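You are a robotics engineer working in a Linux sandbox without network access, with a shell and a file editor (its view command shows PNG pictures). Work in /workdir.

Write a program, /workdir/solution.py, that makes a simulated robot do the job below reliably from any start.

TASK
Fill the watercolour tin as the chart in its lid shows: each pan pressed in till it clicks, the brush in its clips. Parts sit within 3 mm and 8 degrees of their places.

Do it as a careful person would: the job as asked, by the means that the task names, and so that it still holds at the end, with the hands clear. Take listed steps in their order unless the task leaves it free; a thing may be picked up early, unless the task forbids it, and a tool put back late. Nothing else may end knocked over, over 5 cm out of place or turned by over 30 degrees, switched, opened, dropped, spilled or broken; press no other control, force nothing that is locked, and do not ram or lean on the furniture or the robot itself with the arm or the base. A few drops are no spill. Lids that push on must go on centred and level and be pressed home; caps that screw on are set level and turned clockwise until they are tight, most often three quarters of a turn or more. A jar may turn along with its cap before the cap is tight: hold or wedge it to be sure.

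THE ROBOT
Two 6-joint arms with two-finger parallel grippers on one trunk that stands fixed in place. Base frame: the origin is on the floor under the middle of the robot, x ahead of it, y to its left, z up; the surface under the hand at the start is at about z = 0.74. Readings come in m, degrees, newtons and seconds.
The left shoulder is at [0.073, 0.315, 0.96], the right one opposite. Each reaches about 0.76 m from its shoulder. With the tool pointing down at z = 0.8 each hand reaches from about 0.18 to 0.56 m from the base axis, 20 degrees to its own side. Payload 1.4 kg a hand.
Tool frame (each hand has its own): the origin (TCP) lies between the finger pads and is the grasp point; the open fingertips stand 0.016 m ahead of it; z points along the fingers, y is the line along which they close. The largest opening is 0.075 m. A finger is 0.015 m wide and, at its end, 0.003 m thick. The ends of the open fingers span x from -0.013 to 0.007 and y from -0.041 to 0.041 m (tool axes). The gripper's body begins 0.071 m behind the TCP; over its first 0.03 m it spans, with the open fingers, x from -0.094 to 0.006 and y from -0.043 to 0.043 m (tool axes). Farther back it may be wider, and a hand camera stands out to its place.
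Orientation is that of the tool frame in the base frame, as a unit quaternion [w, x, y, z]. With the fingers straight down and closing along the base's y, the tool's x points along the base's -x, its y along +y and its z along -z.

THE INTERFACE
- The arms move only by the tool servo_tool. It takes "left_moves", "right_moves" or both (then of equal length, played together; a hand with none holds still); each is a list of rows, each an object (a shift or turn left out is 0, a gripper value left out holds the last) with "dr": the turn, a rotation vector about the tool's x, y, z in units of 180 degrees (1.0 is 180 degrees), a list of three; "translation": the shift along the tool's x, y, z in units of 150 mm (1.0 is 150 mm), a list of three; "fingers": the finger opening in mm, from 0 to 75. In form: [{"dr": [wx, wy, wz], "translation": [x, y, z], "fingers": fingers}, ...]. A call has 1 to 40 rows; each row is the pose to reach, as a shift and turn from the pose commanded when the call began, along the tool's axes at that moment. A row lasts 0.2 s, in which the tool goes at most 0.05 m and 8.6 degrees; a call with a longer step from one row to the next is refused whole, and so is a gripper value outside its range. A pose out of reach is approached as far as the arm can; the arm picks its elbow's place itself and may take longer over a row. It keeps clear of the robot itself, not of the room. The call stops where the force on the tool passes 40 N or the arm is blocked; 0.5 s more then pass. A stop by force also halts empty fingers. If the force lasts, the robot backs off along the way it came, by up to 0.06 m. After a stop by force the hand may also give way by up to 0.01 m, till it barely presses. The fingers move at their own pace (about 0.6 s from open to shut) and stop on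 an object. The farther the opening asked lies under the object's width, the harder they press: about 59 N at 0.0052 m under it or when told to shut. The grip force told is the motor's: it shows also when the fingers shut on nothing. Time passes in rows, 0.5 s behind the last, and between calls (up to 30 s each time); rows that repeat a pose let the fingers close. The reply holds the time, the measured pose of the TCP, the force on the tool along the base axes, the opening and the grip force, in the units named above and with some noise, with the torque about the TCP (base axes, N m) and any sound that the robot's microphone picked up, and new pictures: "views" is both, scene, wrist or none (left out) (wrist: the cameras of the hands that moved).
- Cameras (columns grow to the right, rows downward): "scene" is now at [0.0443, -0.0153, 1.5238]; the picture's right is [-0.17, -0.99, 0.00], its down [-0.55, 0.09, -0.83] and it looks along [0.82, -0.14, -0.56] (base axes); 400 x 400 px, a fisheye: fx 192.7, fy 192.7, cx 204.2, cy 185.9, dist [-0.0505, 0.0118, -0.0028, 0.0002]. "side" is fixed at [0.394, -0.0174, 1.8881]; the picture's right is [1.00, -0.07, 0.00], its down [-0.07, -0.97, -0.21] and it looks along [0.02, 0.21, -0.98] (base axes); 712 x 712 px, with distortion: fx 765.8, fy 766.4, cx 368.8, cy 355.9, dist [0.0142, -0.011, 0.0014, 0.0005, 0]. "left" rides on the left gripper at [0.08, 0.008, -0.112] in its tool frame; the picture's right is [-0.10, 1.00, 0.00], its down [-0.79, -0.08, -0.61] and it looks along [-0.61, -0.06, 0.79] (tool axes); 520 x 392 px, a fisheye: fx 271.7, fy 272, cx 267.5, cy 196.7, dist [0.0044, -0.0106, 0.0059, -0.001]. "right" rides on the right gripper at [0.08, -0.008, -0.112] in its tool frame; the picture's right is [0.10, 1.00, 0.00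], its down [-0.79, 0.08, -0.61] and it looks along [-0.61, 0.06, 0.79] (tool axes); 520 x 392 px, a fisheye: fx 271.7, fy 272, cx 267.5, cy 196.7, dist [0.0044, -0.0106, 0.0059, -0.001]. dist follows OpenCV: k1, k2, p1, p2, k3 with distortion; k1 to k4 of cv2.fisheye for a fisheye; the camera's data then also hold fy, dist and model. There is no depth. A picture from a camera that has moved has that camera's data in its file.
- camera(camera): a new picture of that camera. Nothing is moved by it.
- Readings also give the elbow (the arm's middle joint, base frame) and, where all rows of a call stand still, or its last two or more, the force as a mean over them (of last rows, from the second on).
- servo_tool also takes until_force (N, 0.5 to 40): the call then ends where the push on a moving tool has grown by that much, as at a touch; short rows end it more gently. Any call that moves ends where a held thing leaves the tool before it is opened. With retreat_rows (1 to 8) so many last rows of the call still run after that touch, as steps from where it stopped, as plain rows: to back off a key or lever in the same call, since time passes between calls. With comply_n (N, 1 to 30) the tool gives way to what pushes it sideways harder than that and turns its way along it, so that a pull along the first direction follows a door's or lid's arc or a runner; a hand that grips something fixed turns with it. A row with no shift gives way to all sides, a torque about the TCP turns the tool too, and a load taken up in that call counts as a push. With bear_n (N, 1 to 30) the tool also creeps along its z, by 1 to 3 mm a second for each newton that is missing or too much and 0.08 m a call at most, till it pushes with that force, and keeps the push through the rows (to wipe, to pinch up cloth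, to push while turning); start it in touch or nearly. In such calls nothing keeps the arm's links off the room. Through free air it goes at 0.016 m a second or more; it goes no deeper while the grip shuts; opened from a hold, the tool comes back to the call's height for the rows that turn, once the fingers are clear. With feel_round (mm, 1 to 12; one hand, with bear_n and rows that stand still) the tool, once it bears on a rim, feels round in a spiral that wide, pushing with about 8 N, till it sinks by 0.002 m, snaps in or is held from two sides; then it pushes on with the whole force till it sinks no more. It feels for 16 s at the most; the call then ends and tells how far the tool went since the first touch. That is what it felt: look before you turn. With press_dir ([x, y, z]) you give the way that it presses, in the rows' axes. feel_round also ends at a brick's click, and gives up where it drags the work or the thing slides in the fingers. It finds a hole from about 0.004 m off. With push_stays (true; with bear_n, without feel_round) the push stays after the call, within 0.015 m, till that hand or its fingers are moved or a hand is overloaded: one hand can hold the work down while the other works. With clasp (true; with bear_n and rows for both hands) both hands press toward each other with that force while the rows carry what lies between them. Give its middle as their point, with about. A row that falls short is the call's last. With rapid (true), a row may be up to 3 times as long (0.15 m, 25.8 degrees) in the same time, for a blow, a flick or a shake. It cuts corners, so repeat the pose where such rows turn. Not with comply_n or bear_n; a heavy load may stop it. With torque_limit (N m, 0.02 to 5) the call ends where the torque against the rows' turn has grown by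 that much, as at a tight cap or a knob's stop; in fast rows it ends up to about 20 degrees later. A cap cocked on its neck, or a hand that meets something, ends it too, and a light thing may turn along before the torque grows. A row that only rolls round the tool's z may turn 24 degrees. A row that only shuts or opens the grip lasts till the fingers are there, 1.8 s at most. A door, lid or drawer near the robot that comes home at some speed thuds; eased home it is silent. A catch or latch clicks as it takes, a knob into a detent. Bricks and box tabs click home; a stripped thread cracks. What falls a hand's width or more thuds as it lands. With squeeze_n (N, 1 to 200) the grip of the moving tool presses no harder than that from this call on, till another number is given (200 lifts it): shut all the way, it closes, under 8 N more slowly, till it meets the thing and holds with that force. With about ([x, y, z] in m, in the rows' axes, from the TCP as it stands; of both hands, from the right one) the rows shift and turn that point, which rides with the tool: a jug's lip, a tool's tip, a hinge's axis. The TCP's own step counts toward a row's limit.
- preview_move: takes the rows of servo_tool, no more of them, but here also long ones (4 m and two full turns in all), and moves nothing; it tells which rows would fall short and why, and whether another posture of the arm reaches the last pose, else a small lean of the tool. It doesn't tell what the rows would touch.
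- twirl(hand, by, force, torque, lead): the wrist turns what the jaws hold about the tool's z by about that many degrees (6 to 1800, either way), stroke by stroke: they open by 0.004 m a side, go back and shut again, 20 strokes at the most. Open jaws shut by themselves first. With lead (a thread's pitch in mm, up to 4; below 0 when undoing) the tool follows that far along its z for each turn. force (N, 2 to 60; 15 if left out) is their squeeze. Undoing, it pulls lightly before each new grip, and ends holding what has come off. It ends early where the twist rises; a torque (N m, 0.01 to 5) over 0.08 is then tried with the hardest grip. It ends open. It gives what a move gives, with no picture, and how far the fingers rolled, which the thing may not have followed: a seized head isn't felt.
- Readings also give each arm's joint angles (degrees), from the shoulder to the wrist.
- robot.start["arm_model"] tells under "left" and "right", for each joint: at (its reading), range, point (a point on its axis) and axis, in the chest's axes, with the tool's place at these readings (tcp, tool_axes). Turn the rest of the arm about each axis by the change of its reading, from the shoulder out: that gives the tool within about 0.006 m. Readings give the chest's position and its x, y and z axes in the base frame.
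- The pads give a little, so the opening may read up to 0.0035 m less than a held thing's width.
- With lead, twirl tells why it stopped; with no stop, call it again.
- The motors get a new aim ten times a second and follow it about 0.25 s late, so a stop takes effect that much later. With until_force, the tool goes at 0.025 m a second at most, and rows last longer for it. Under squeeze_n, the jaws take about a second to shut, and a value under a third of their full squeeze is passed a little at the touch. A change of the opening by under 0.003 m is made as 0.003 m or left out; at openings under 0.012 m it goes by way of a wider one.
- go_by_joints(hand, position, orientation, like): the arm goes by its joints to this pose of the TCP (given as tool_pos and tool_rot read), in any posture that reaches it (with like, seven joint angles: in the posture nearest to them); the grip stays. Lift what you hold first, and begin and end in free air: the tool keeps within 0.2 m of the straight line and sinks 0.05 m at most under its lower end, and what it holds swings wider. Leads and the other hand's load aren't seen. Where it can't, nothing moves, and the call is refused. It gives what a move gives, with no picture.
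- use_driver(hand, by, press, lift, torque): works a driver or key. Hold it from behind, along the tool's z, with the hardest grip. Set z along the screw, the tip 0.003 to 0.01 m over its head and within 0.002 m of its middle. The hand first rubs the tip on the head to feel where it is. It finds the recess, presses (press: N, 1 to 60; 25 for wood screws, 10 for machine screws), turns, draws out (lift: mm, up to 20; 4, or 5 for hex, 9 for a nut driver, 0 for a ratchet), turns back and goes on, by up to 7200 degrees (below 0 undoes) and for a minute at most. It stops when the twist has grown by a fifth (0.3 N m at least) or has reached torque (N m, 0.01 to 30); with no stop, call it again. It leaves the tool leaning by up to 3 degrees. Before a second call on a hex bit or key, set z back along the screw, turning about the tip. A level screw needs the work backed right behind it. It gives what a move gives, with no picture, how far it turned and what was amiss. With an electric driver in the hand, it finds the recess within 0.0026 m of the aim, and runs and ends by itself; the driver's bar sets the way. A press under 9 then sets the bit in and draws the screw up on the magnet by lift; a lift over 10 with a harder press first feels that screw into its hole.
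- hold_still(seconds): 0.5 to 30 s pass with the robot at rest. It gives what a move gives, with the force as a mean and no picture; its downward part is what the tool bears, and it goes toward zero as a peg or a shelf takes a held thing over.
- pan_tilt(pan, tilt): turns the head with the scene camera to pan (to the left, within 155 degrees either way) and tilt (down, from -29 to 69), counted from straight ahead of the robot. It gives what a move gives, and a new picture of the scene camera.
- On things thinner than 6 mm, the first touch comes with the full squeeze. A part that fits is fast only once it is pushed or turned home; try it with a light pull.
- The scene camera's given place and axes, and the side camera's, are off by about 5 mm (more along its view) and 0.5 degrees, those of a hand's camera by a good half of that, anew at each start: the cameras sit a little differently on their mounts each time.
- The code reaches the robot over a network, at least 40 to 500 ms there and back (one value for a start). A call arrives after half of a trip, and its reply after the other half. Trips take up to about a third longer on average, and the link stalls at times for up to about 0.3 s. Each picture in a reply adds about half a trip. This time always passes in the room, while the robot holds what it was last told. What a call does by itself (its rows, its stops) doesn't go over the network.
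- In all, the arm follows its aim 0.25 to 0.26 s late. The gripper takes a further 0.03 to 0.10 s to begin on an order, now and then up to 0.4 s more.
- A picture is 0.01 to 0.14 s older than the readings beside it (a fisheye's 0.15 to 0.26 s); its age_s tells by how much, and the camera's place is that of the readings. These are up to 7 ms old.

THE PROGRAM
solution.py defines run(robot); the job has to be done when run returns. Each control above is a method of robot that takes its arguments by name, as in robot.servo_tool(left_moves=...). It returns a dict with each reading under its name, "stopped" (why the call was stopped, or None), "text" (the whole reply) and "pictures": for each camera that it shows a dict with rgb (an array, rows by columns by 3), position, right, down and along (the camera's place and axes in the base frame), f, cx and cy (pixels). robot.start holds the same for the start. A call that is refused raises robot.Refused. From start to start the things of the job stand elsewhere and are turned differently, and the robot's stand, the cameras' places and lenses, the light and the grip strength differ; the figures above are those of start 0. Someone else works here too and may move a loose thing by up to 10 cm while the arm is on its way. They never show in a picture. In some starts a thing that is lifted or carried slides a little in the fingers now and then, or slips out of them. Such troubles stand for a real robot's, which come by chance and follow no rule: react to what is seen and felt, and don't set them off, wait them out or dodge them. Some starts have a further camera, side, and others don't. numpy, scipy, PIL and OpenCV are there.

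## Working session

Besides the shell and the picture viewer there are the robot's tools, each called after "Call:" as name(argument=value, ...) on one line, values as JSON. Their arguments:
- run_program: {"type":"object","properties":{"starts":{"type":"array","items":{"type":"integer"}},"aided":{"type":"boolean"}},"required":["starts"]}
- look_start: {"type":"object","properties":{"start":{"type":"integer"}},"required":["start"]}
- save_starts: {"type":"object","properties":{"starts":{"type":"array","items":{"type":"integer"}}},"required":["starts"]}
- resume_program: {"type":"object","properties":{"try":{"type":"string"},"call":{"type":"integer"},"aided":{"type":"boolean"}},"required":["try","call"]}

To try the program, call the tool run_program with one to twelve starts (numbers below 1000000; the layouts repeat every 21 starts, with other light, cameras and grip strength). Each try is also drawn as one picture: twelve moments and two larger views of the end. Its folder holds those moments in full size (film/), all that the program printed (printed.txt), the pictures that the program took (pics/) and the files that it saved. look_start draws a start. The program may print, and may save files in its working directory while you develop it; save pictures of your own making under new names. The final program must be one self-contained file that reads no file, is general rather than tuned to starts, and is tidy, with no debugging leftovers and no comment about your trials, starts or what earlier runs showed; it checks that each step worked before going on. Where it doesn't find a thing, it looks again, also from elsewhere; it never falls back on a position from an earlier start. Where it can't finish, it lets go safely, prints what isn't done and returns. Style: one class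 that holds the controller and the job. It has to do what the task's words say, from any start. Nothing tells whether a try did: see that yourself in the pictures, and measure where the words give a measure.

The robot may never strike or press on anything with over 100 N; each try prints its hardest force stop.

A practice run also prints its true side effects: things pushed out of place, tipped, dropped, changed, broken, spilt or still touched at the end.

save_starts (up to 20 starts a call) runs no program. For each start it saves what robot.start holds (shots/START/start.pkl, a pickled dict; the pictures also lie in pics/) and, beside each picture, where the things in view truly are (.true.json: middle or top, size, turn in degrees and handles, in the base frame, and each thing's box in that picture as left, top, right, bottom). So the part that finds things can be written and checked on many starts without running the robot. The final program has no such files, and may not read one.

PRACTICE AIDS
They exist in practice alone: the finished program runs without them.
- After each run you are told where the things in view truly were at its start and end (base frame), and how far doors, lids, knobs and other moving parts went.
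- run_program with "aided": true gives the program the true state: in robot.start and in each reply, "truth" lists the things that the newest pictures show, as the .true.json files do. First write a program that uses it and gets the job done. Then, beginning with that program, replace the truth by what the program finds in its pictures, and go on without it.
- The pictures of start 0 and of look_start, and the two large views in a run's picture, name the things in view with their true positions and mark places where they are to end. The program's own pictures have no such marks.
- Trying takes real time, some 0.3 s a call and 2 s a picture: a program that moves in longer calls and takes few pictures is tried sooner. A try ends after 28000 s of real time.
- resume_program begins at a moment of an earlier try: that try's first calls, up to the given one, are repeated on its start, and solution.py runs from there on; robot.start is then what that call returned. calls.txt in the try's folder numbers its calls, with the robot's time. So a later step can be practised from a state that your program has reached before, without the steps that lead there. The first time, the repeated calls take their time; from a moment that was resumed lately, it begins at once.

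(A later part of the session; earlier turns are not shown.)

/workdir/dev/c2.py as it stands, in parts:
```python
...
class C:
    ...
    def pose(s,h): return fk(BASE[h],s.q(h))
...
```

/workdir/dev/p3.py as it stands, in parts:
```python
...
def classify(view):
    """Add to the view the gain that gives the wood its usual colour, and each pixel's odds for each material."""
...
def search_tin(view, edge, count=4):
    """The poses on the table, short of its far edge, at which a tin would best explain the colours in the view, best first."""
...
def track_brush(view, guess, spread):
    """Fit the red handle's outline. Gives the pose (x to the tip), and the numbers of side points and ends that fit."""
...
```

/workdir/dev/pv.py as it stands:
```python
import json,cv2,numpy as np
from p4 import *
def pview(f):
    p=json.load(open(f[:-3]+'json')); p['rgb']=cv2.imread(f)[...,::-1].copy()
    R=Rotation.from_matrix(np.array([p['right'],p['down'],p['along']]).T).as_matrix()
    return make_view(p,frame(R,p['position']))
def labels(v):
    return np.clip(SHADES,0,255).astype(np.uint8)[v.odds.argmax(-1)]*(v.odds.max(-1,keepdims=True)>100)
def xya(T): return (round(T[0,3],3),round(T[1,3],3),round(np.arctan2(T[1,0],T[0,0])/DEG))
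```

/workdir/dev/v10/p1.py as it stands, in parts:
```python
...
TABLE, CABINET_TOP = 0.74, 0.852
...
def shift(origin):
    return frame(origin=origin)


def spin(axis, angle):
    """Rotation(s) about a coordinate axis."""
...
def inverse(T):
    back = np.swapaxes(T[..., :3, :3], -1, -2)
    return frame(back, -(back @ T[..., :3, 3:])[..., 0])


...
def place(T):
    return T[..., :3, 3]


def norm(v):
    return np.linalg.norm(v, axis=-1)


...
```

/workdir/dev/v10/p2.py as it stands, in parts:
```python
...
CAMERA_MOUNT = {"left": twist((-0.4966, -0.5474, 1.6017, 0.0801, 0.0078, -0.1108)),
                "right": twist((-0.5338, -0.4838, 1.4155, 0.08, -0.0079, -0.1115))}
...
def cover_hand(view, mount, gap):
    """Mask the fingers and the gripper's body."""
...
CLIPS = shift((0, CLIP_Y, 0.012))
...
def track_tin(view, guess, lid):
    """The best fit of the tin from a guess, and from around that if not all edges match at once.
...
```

View /workdir/dev/m1.png

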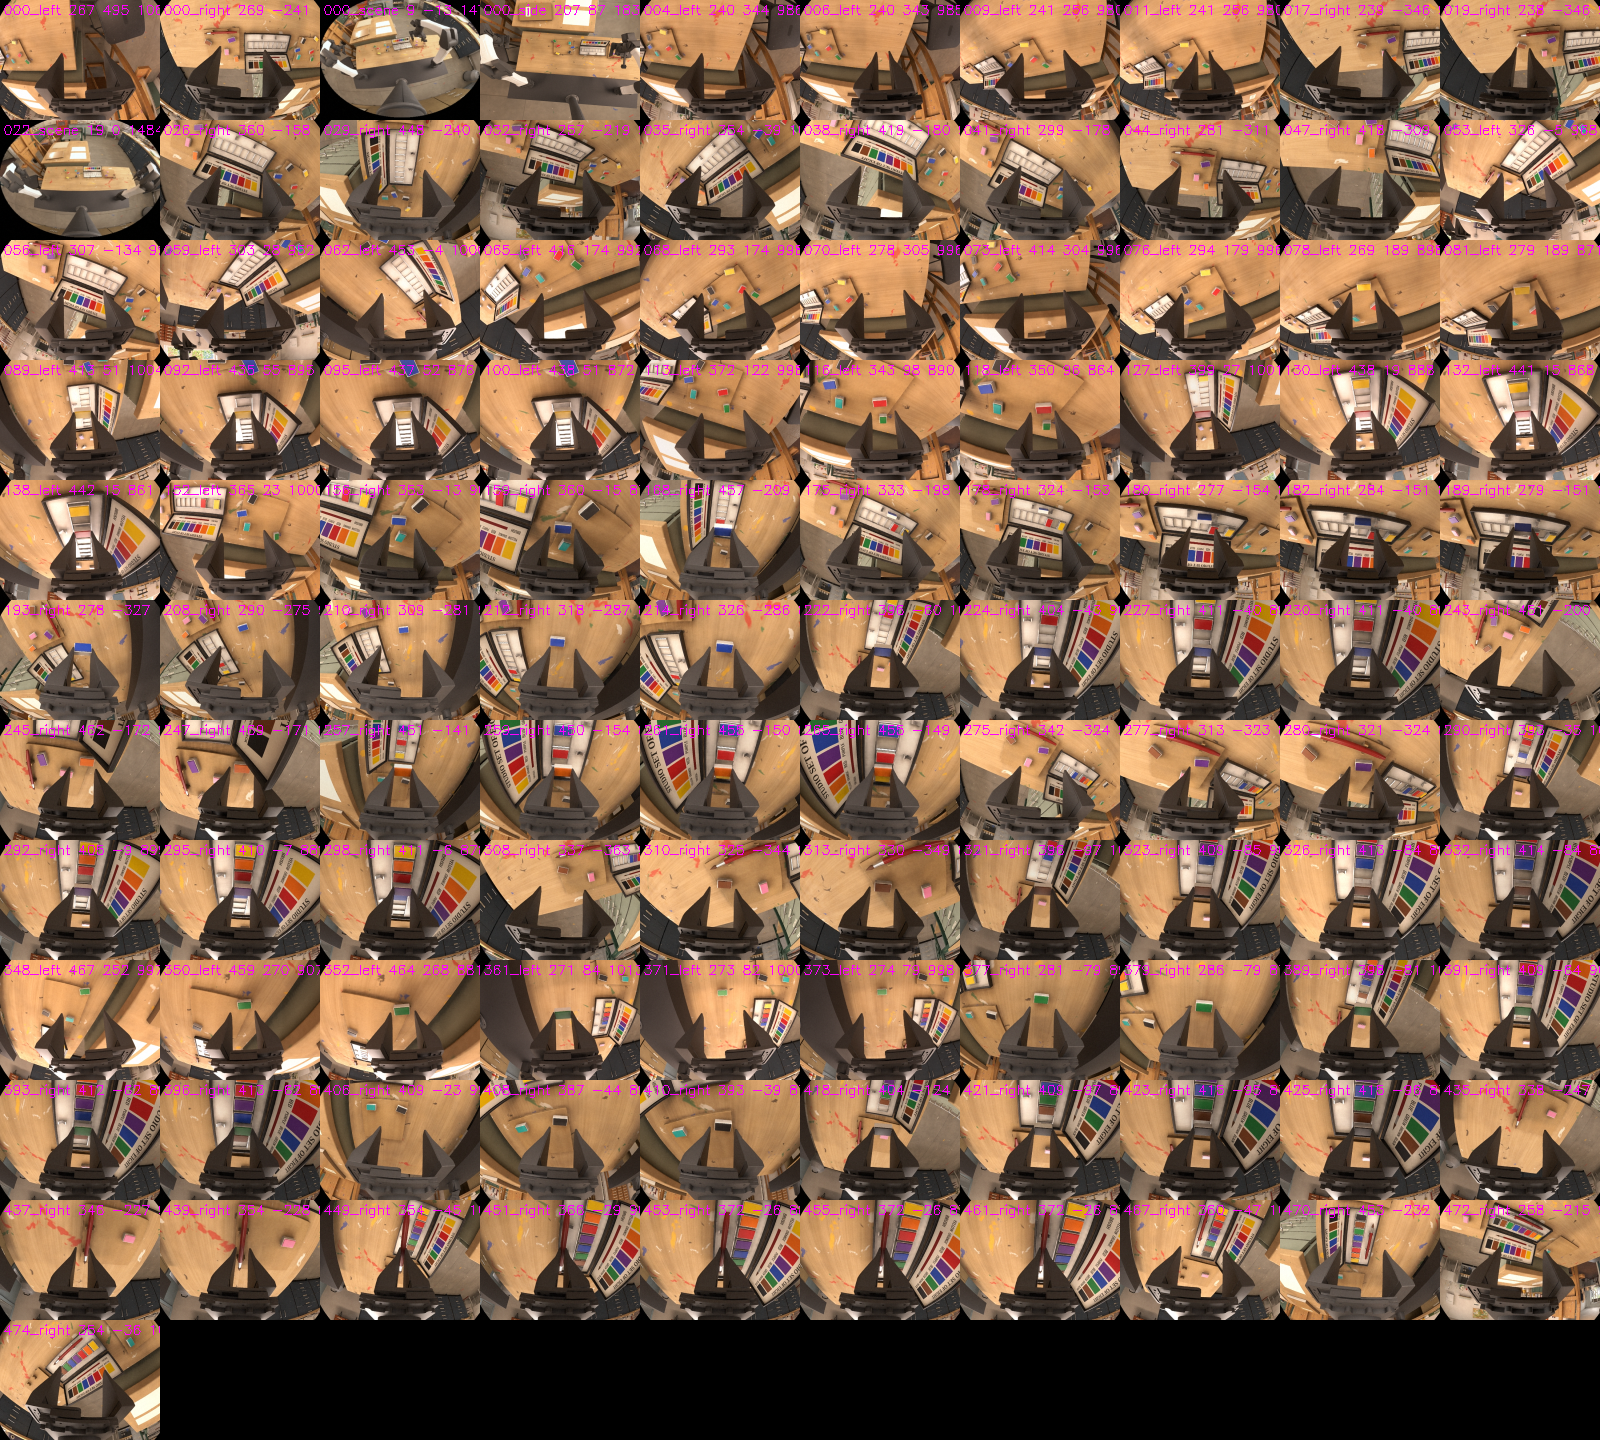

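View /workdir/dev/m2.png

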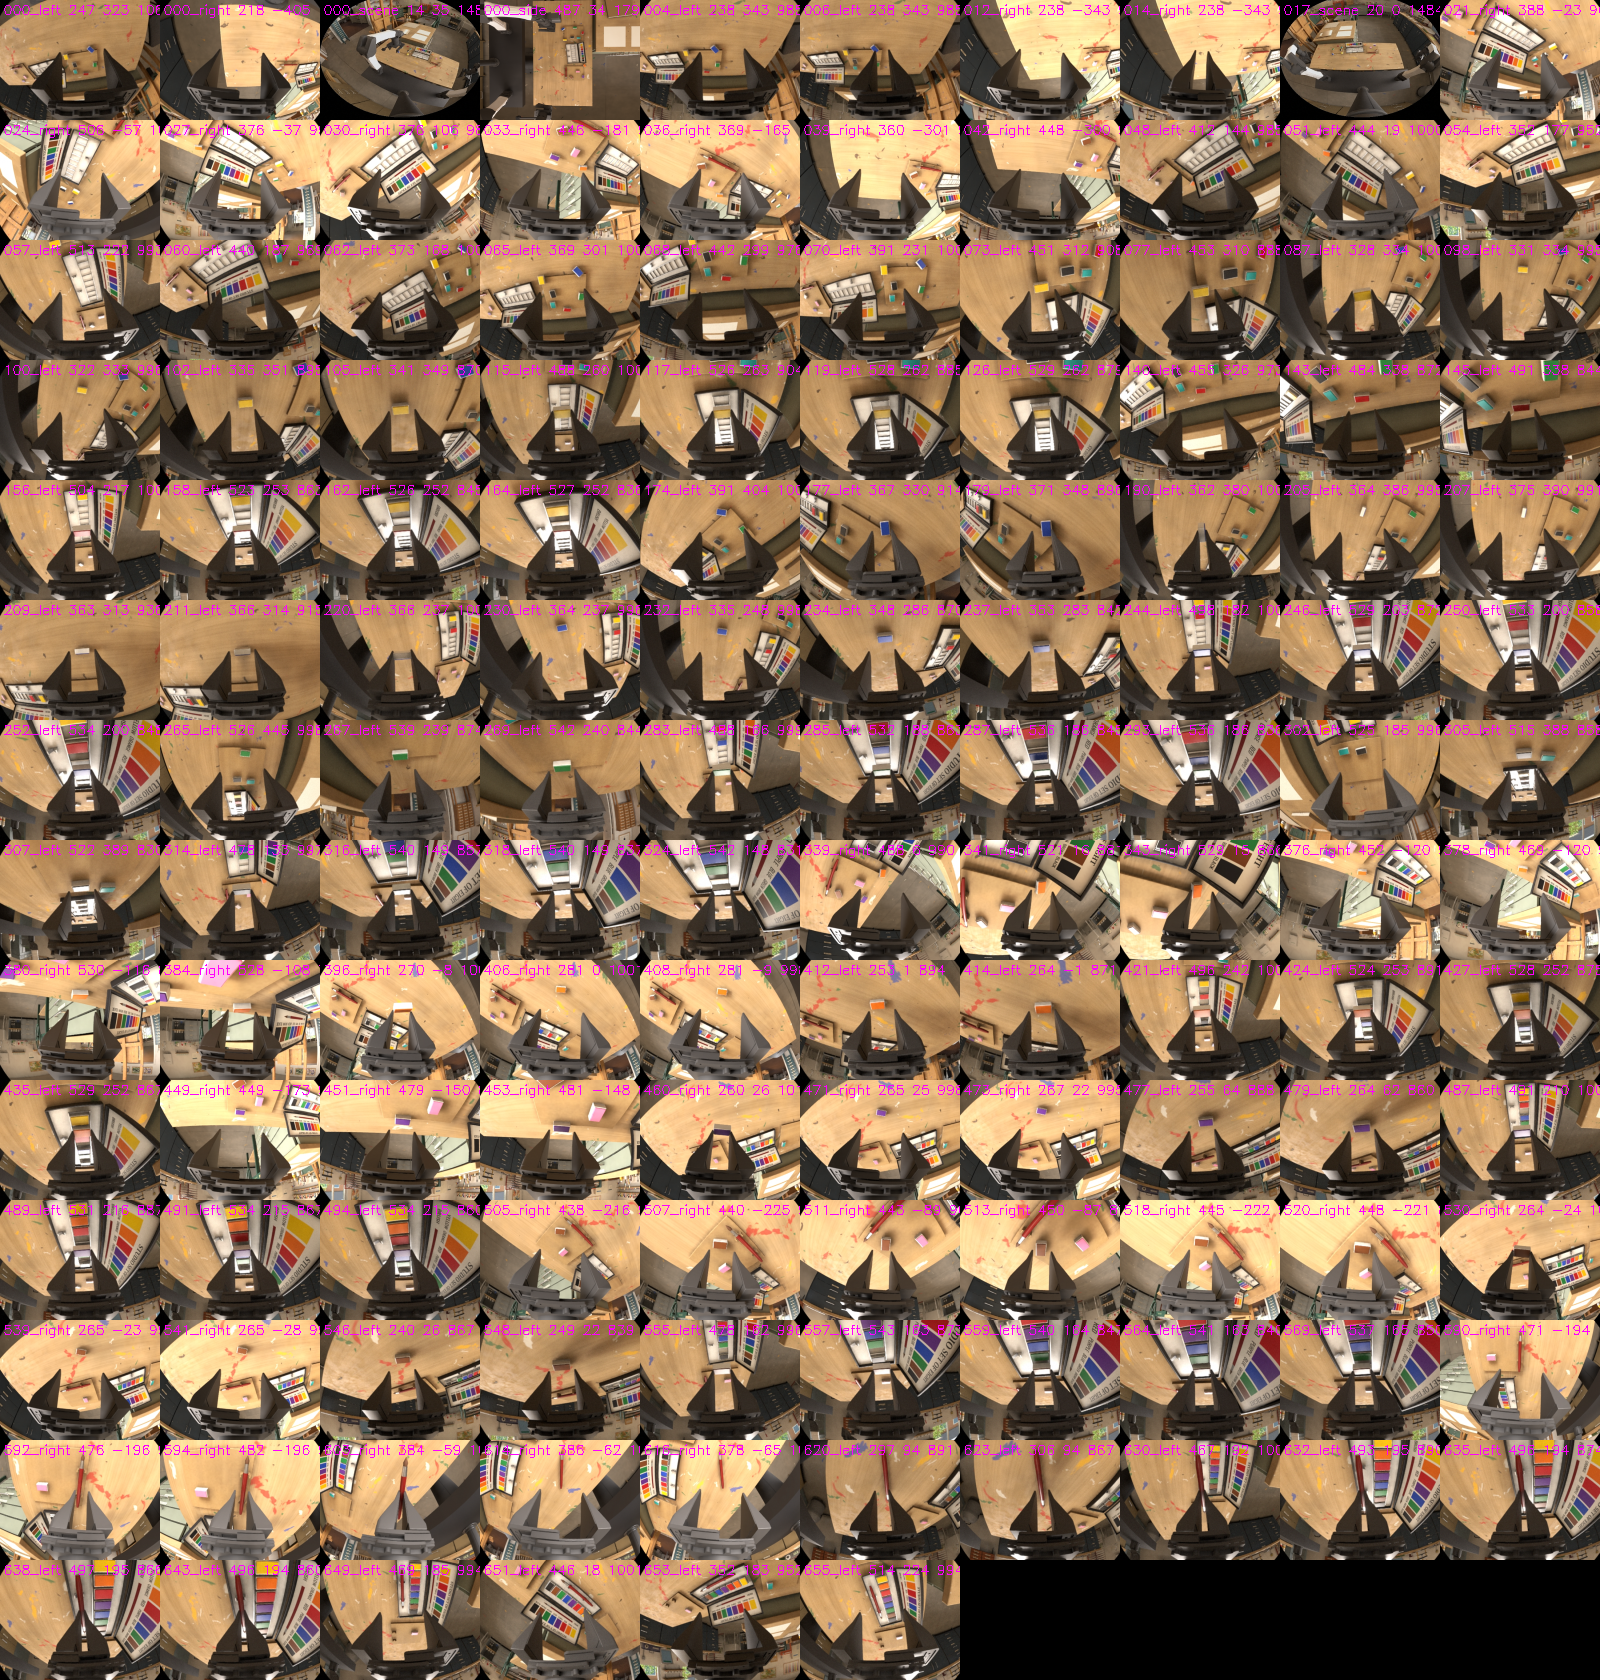

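```bash
cd /workdir/dev; cat > br.py <<'E'
import glob,sys
from pv import *
rows={int(l.split()[0]):[float(x) for x in l.split()[1:]] for f in ('t058.txt','t059.txt') for l in open(f) if l.strip()}
for d in sorted(glob.glob('/workdir/runs/05[89]_start4*')):
    s=int(d[-3:]); v=rows[s]; th=np.reshape(v[3:],(-1,4)); pans=th[1:,:2]
    ax=np.polyfit(np.arange(8),pans,1)[0]; ax/=np.linalg.norm(ax); ay=np.array([-ax[1],ax[0]])
    centre=(8*(pans.mean(0)-8.5*ay)+2*np.array(v[:2]))/10
    true=((th[0,:2]-centre)@ax,(th[0,:2]-centre)@ay+30)
    tin=shift((centre[0]/1e3,centre[1]/1e3,TABLE))@spin(2,np.arctan2(ax[1],ax[0]))
    fs=sorted((int(f.split('/')[-1].split('_')[0]),f) for f in glob.glob(d+'/pics/*.png'))[-4:]
    out=[]
    for n,f in fs:
        view=pview(f); hand=f.split('_')[-1][:-4]
        cover_hand(view,CAMERA_MOUNT[hand],0.075); classify(view)
        fits=[track_tin(view,g,0.0) for g in [tin]+list(search_tin(view,0.75))]
        fit=max(fits,key=lambda f:f.count*f.sure)
        if not fit.good: out.append('   --   '); continue
        b=track_brush(view,fit.pose@CLIPS,(1e-5,1e-5,0.03,0.01,0.003,0.0002))
        off=(place(inverse(fit.pose)@b.pose)-place(CLIPS))*1e3
        out.append('%+.1f(%d,%d)'%(off[0],b.sides,b.ends))
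    print(s,'truth along %+.1f aside %+.1f |'%true,*out,flush=True)
E
OPENBLAS_NUM_THREADS=1 timeout 500 python br.py
```

```text
421 truth along -1.3 aside -0.1 | -0.1(49,2) -0.9(49,2) +0.2(50,2) -0.9(50,2)
422 truth along -0.0 aside -0.0 | -1.0(50,2) -0.7(47,2)    --    -0.7(47,2)
423 truth along +1.0 aside +0.6 | +0.9(50,2) +1.1(50,2)    --    +1.3(49,2)
424 truth along -2.0 aside +0.2 | -1.1(50,2) -2.1(42,1)    --    -2.1(50,2)
425 truth along -0.6 aside -0.0 | -0.2(48,2) -0.5(50,2) -0.9(50,2) -0.4(49,2)
426 truth along -0.5 aside +0.3 | +0.2(50,2) -0.3(50,2) +0.9(33,2) -0.3(39,2)
427 truth along -1.8 aside +0.1 | -1.5(44,2) -1.8(41,1) -0.7(50,2) -2.0(37,2)
428 truth along -1.5 aside +0.2 | -1.0(49,2) -1.3(50,2) -0.2(50,2) -1.5(50,2)
429 truth along +0.3 aside +0.5 | +0.8(48,2) +0.7(41,1) +1.6(50,2) +0.4(49,2)
430 truth along -1.3 aside +0.4 | -1.0(50,2) -1.6(50,2) -0.0(50,2) -1.4(50,2)
431 truth along +0.1 aside +0.9 | +0.7(50,2) -0.9(49,2) +0.4(50,2) +0.4(49,2)
432 truth along -0.8 aside +0.1 | -0.3(50,2) -1.4(50,2) +0.2(50,2) -0.3(47,2)
433 truth along -1.1 aside +0.1 | -0.2(50,2) -0.8(49,2) +0.2(49,2) -1.0(49,2)
434 truth along -1.4 aside -0.4 | +6.1(44,1) -1.4(49,2) -2.1(50,2) -0.5(47,2)
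435 truth along +2.2 aside +0.4 | +0.9(48,2) +1.0(50,2) +0.5(12,1) +1.4(35,2)
436 truth along +0.5 aside -0.2 | +0.7(48,2) +0.5(46,1) +0.4(13,1) +0.4(35,2)
437 truth along -1.3 aside +0.6 | -1.0(50,2) -1.5(49,2) -0.0(50,2) -1.7(50,2)
438 truth along +1.1 aside +0.1 | +0.6(47,2) +0.7(49,2) -0.4(50,2) +0.7(48,2)
439 truth along +0.9 aside -0.3 | +0.5(44,2) +0.8(50,2) +0.5(49,2) +0.6(47,2)
440 truth along -0.9 aside -0.2 | -1.2(50,2) -1.0(50,2) -2.8(49,2) -1.2(49,2)
441 truth along -2.4 aside +0.7 | -1.3(50,2) -2.8(50,2) -0.5(50,2) -0.8(50,2)
```

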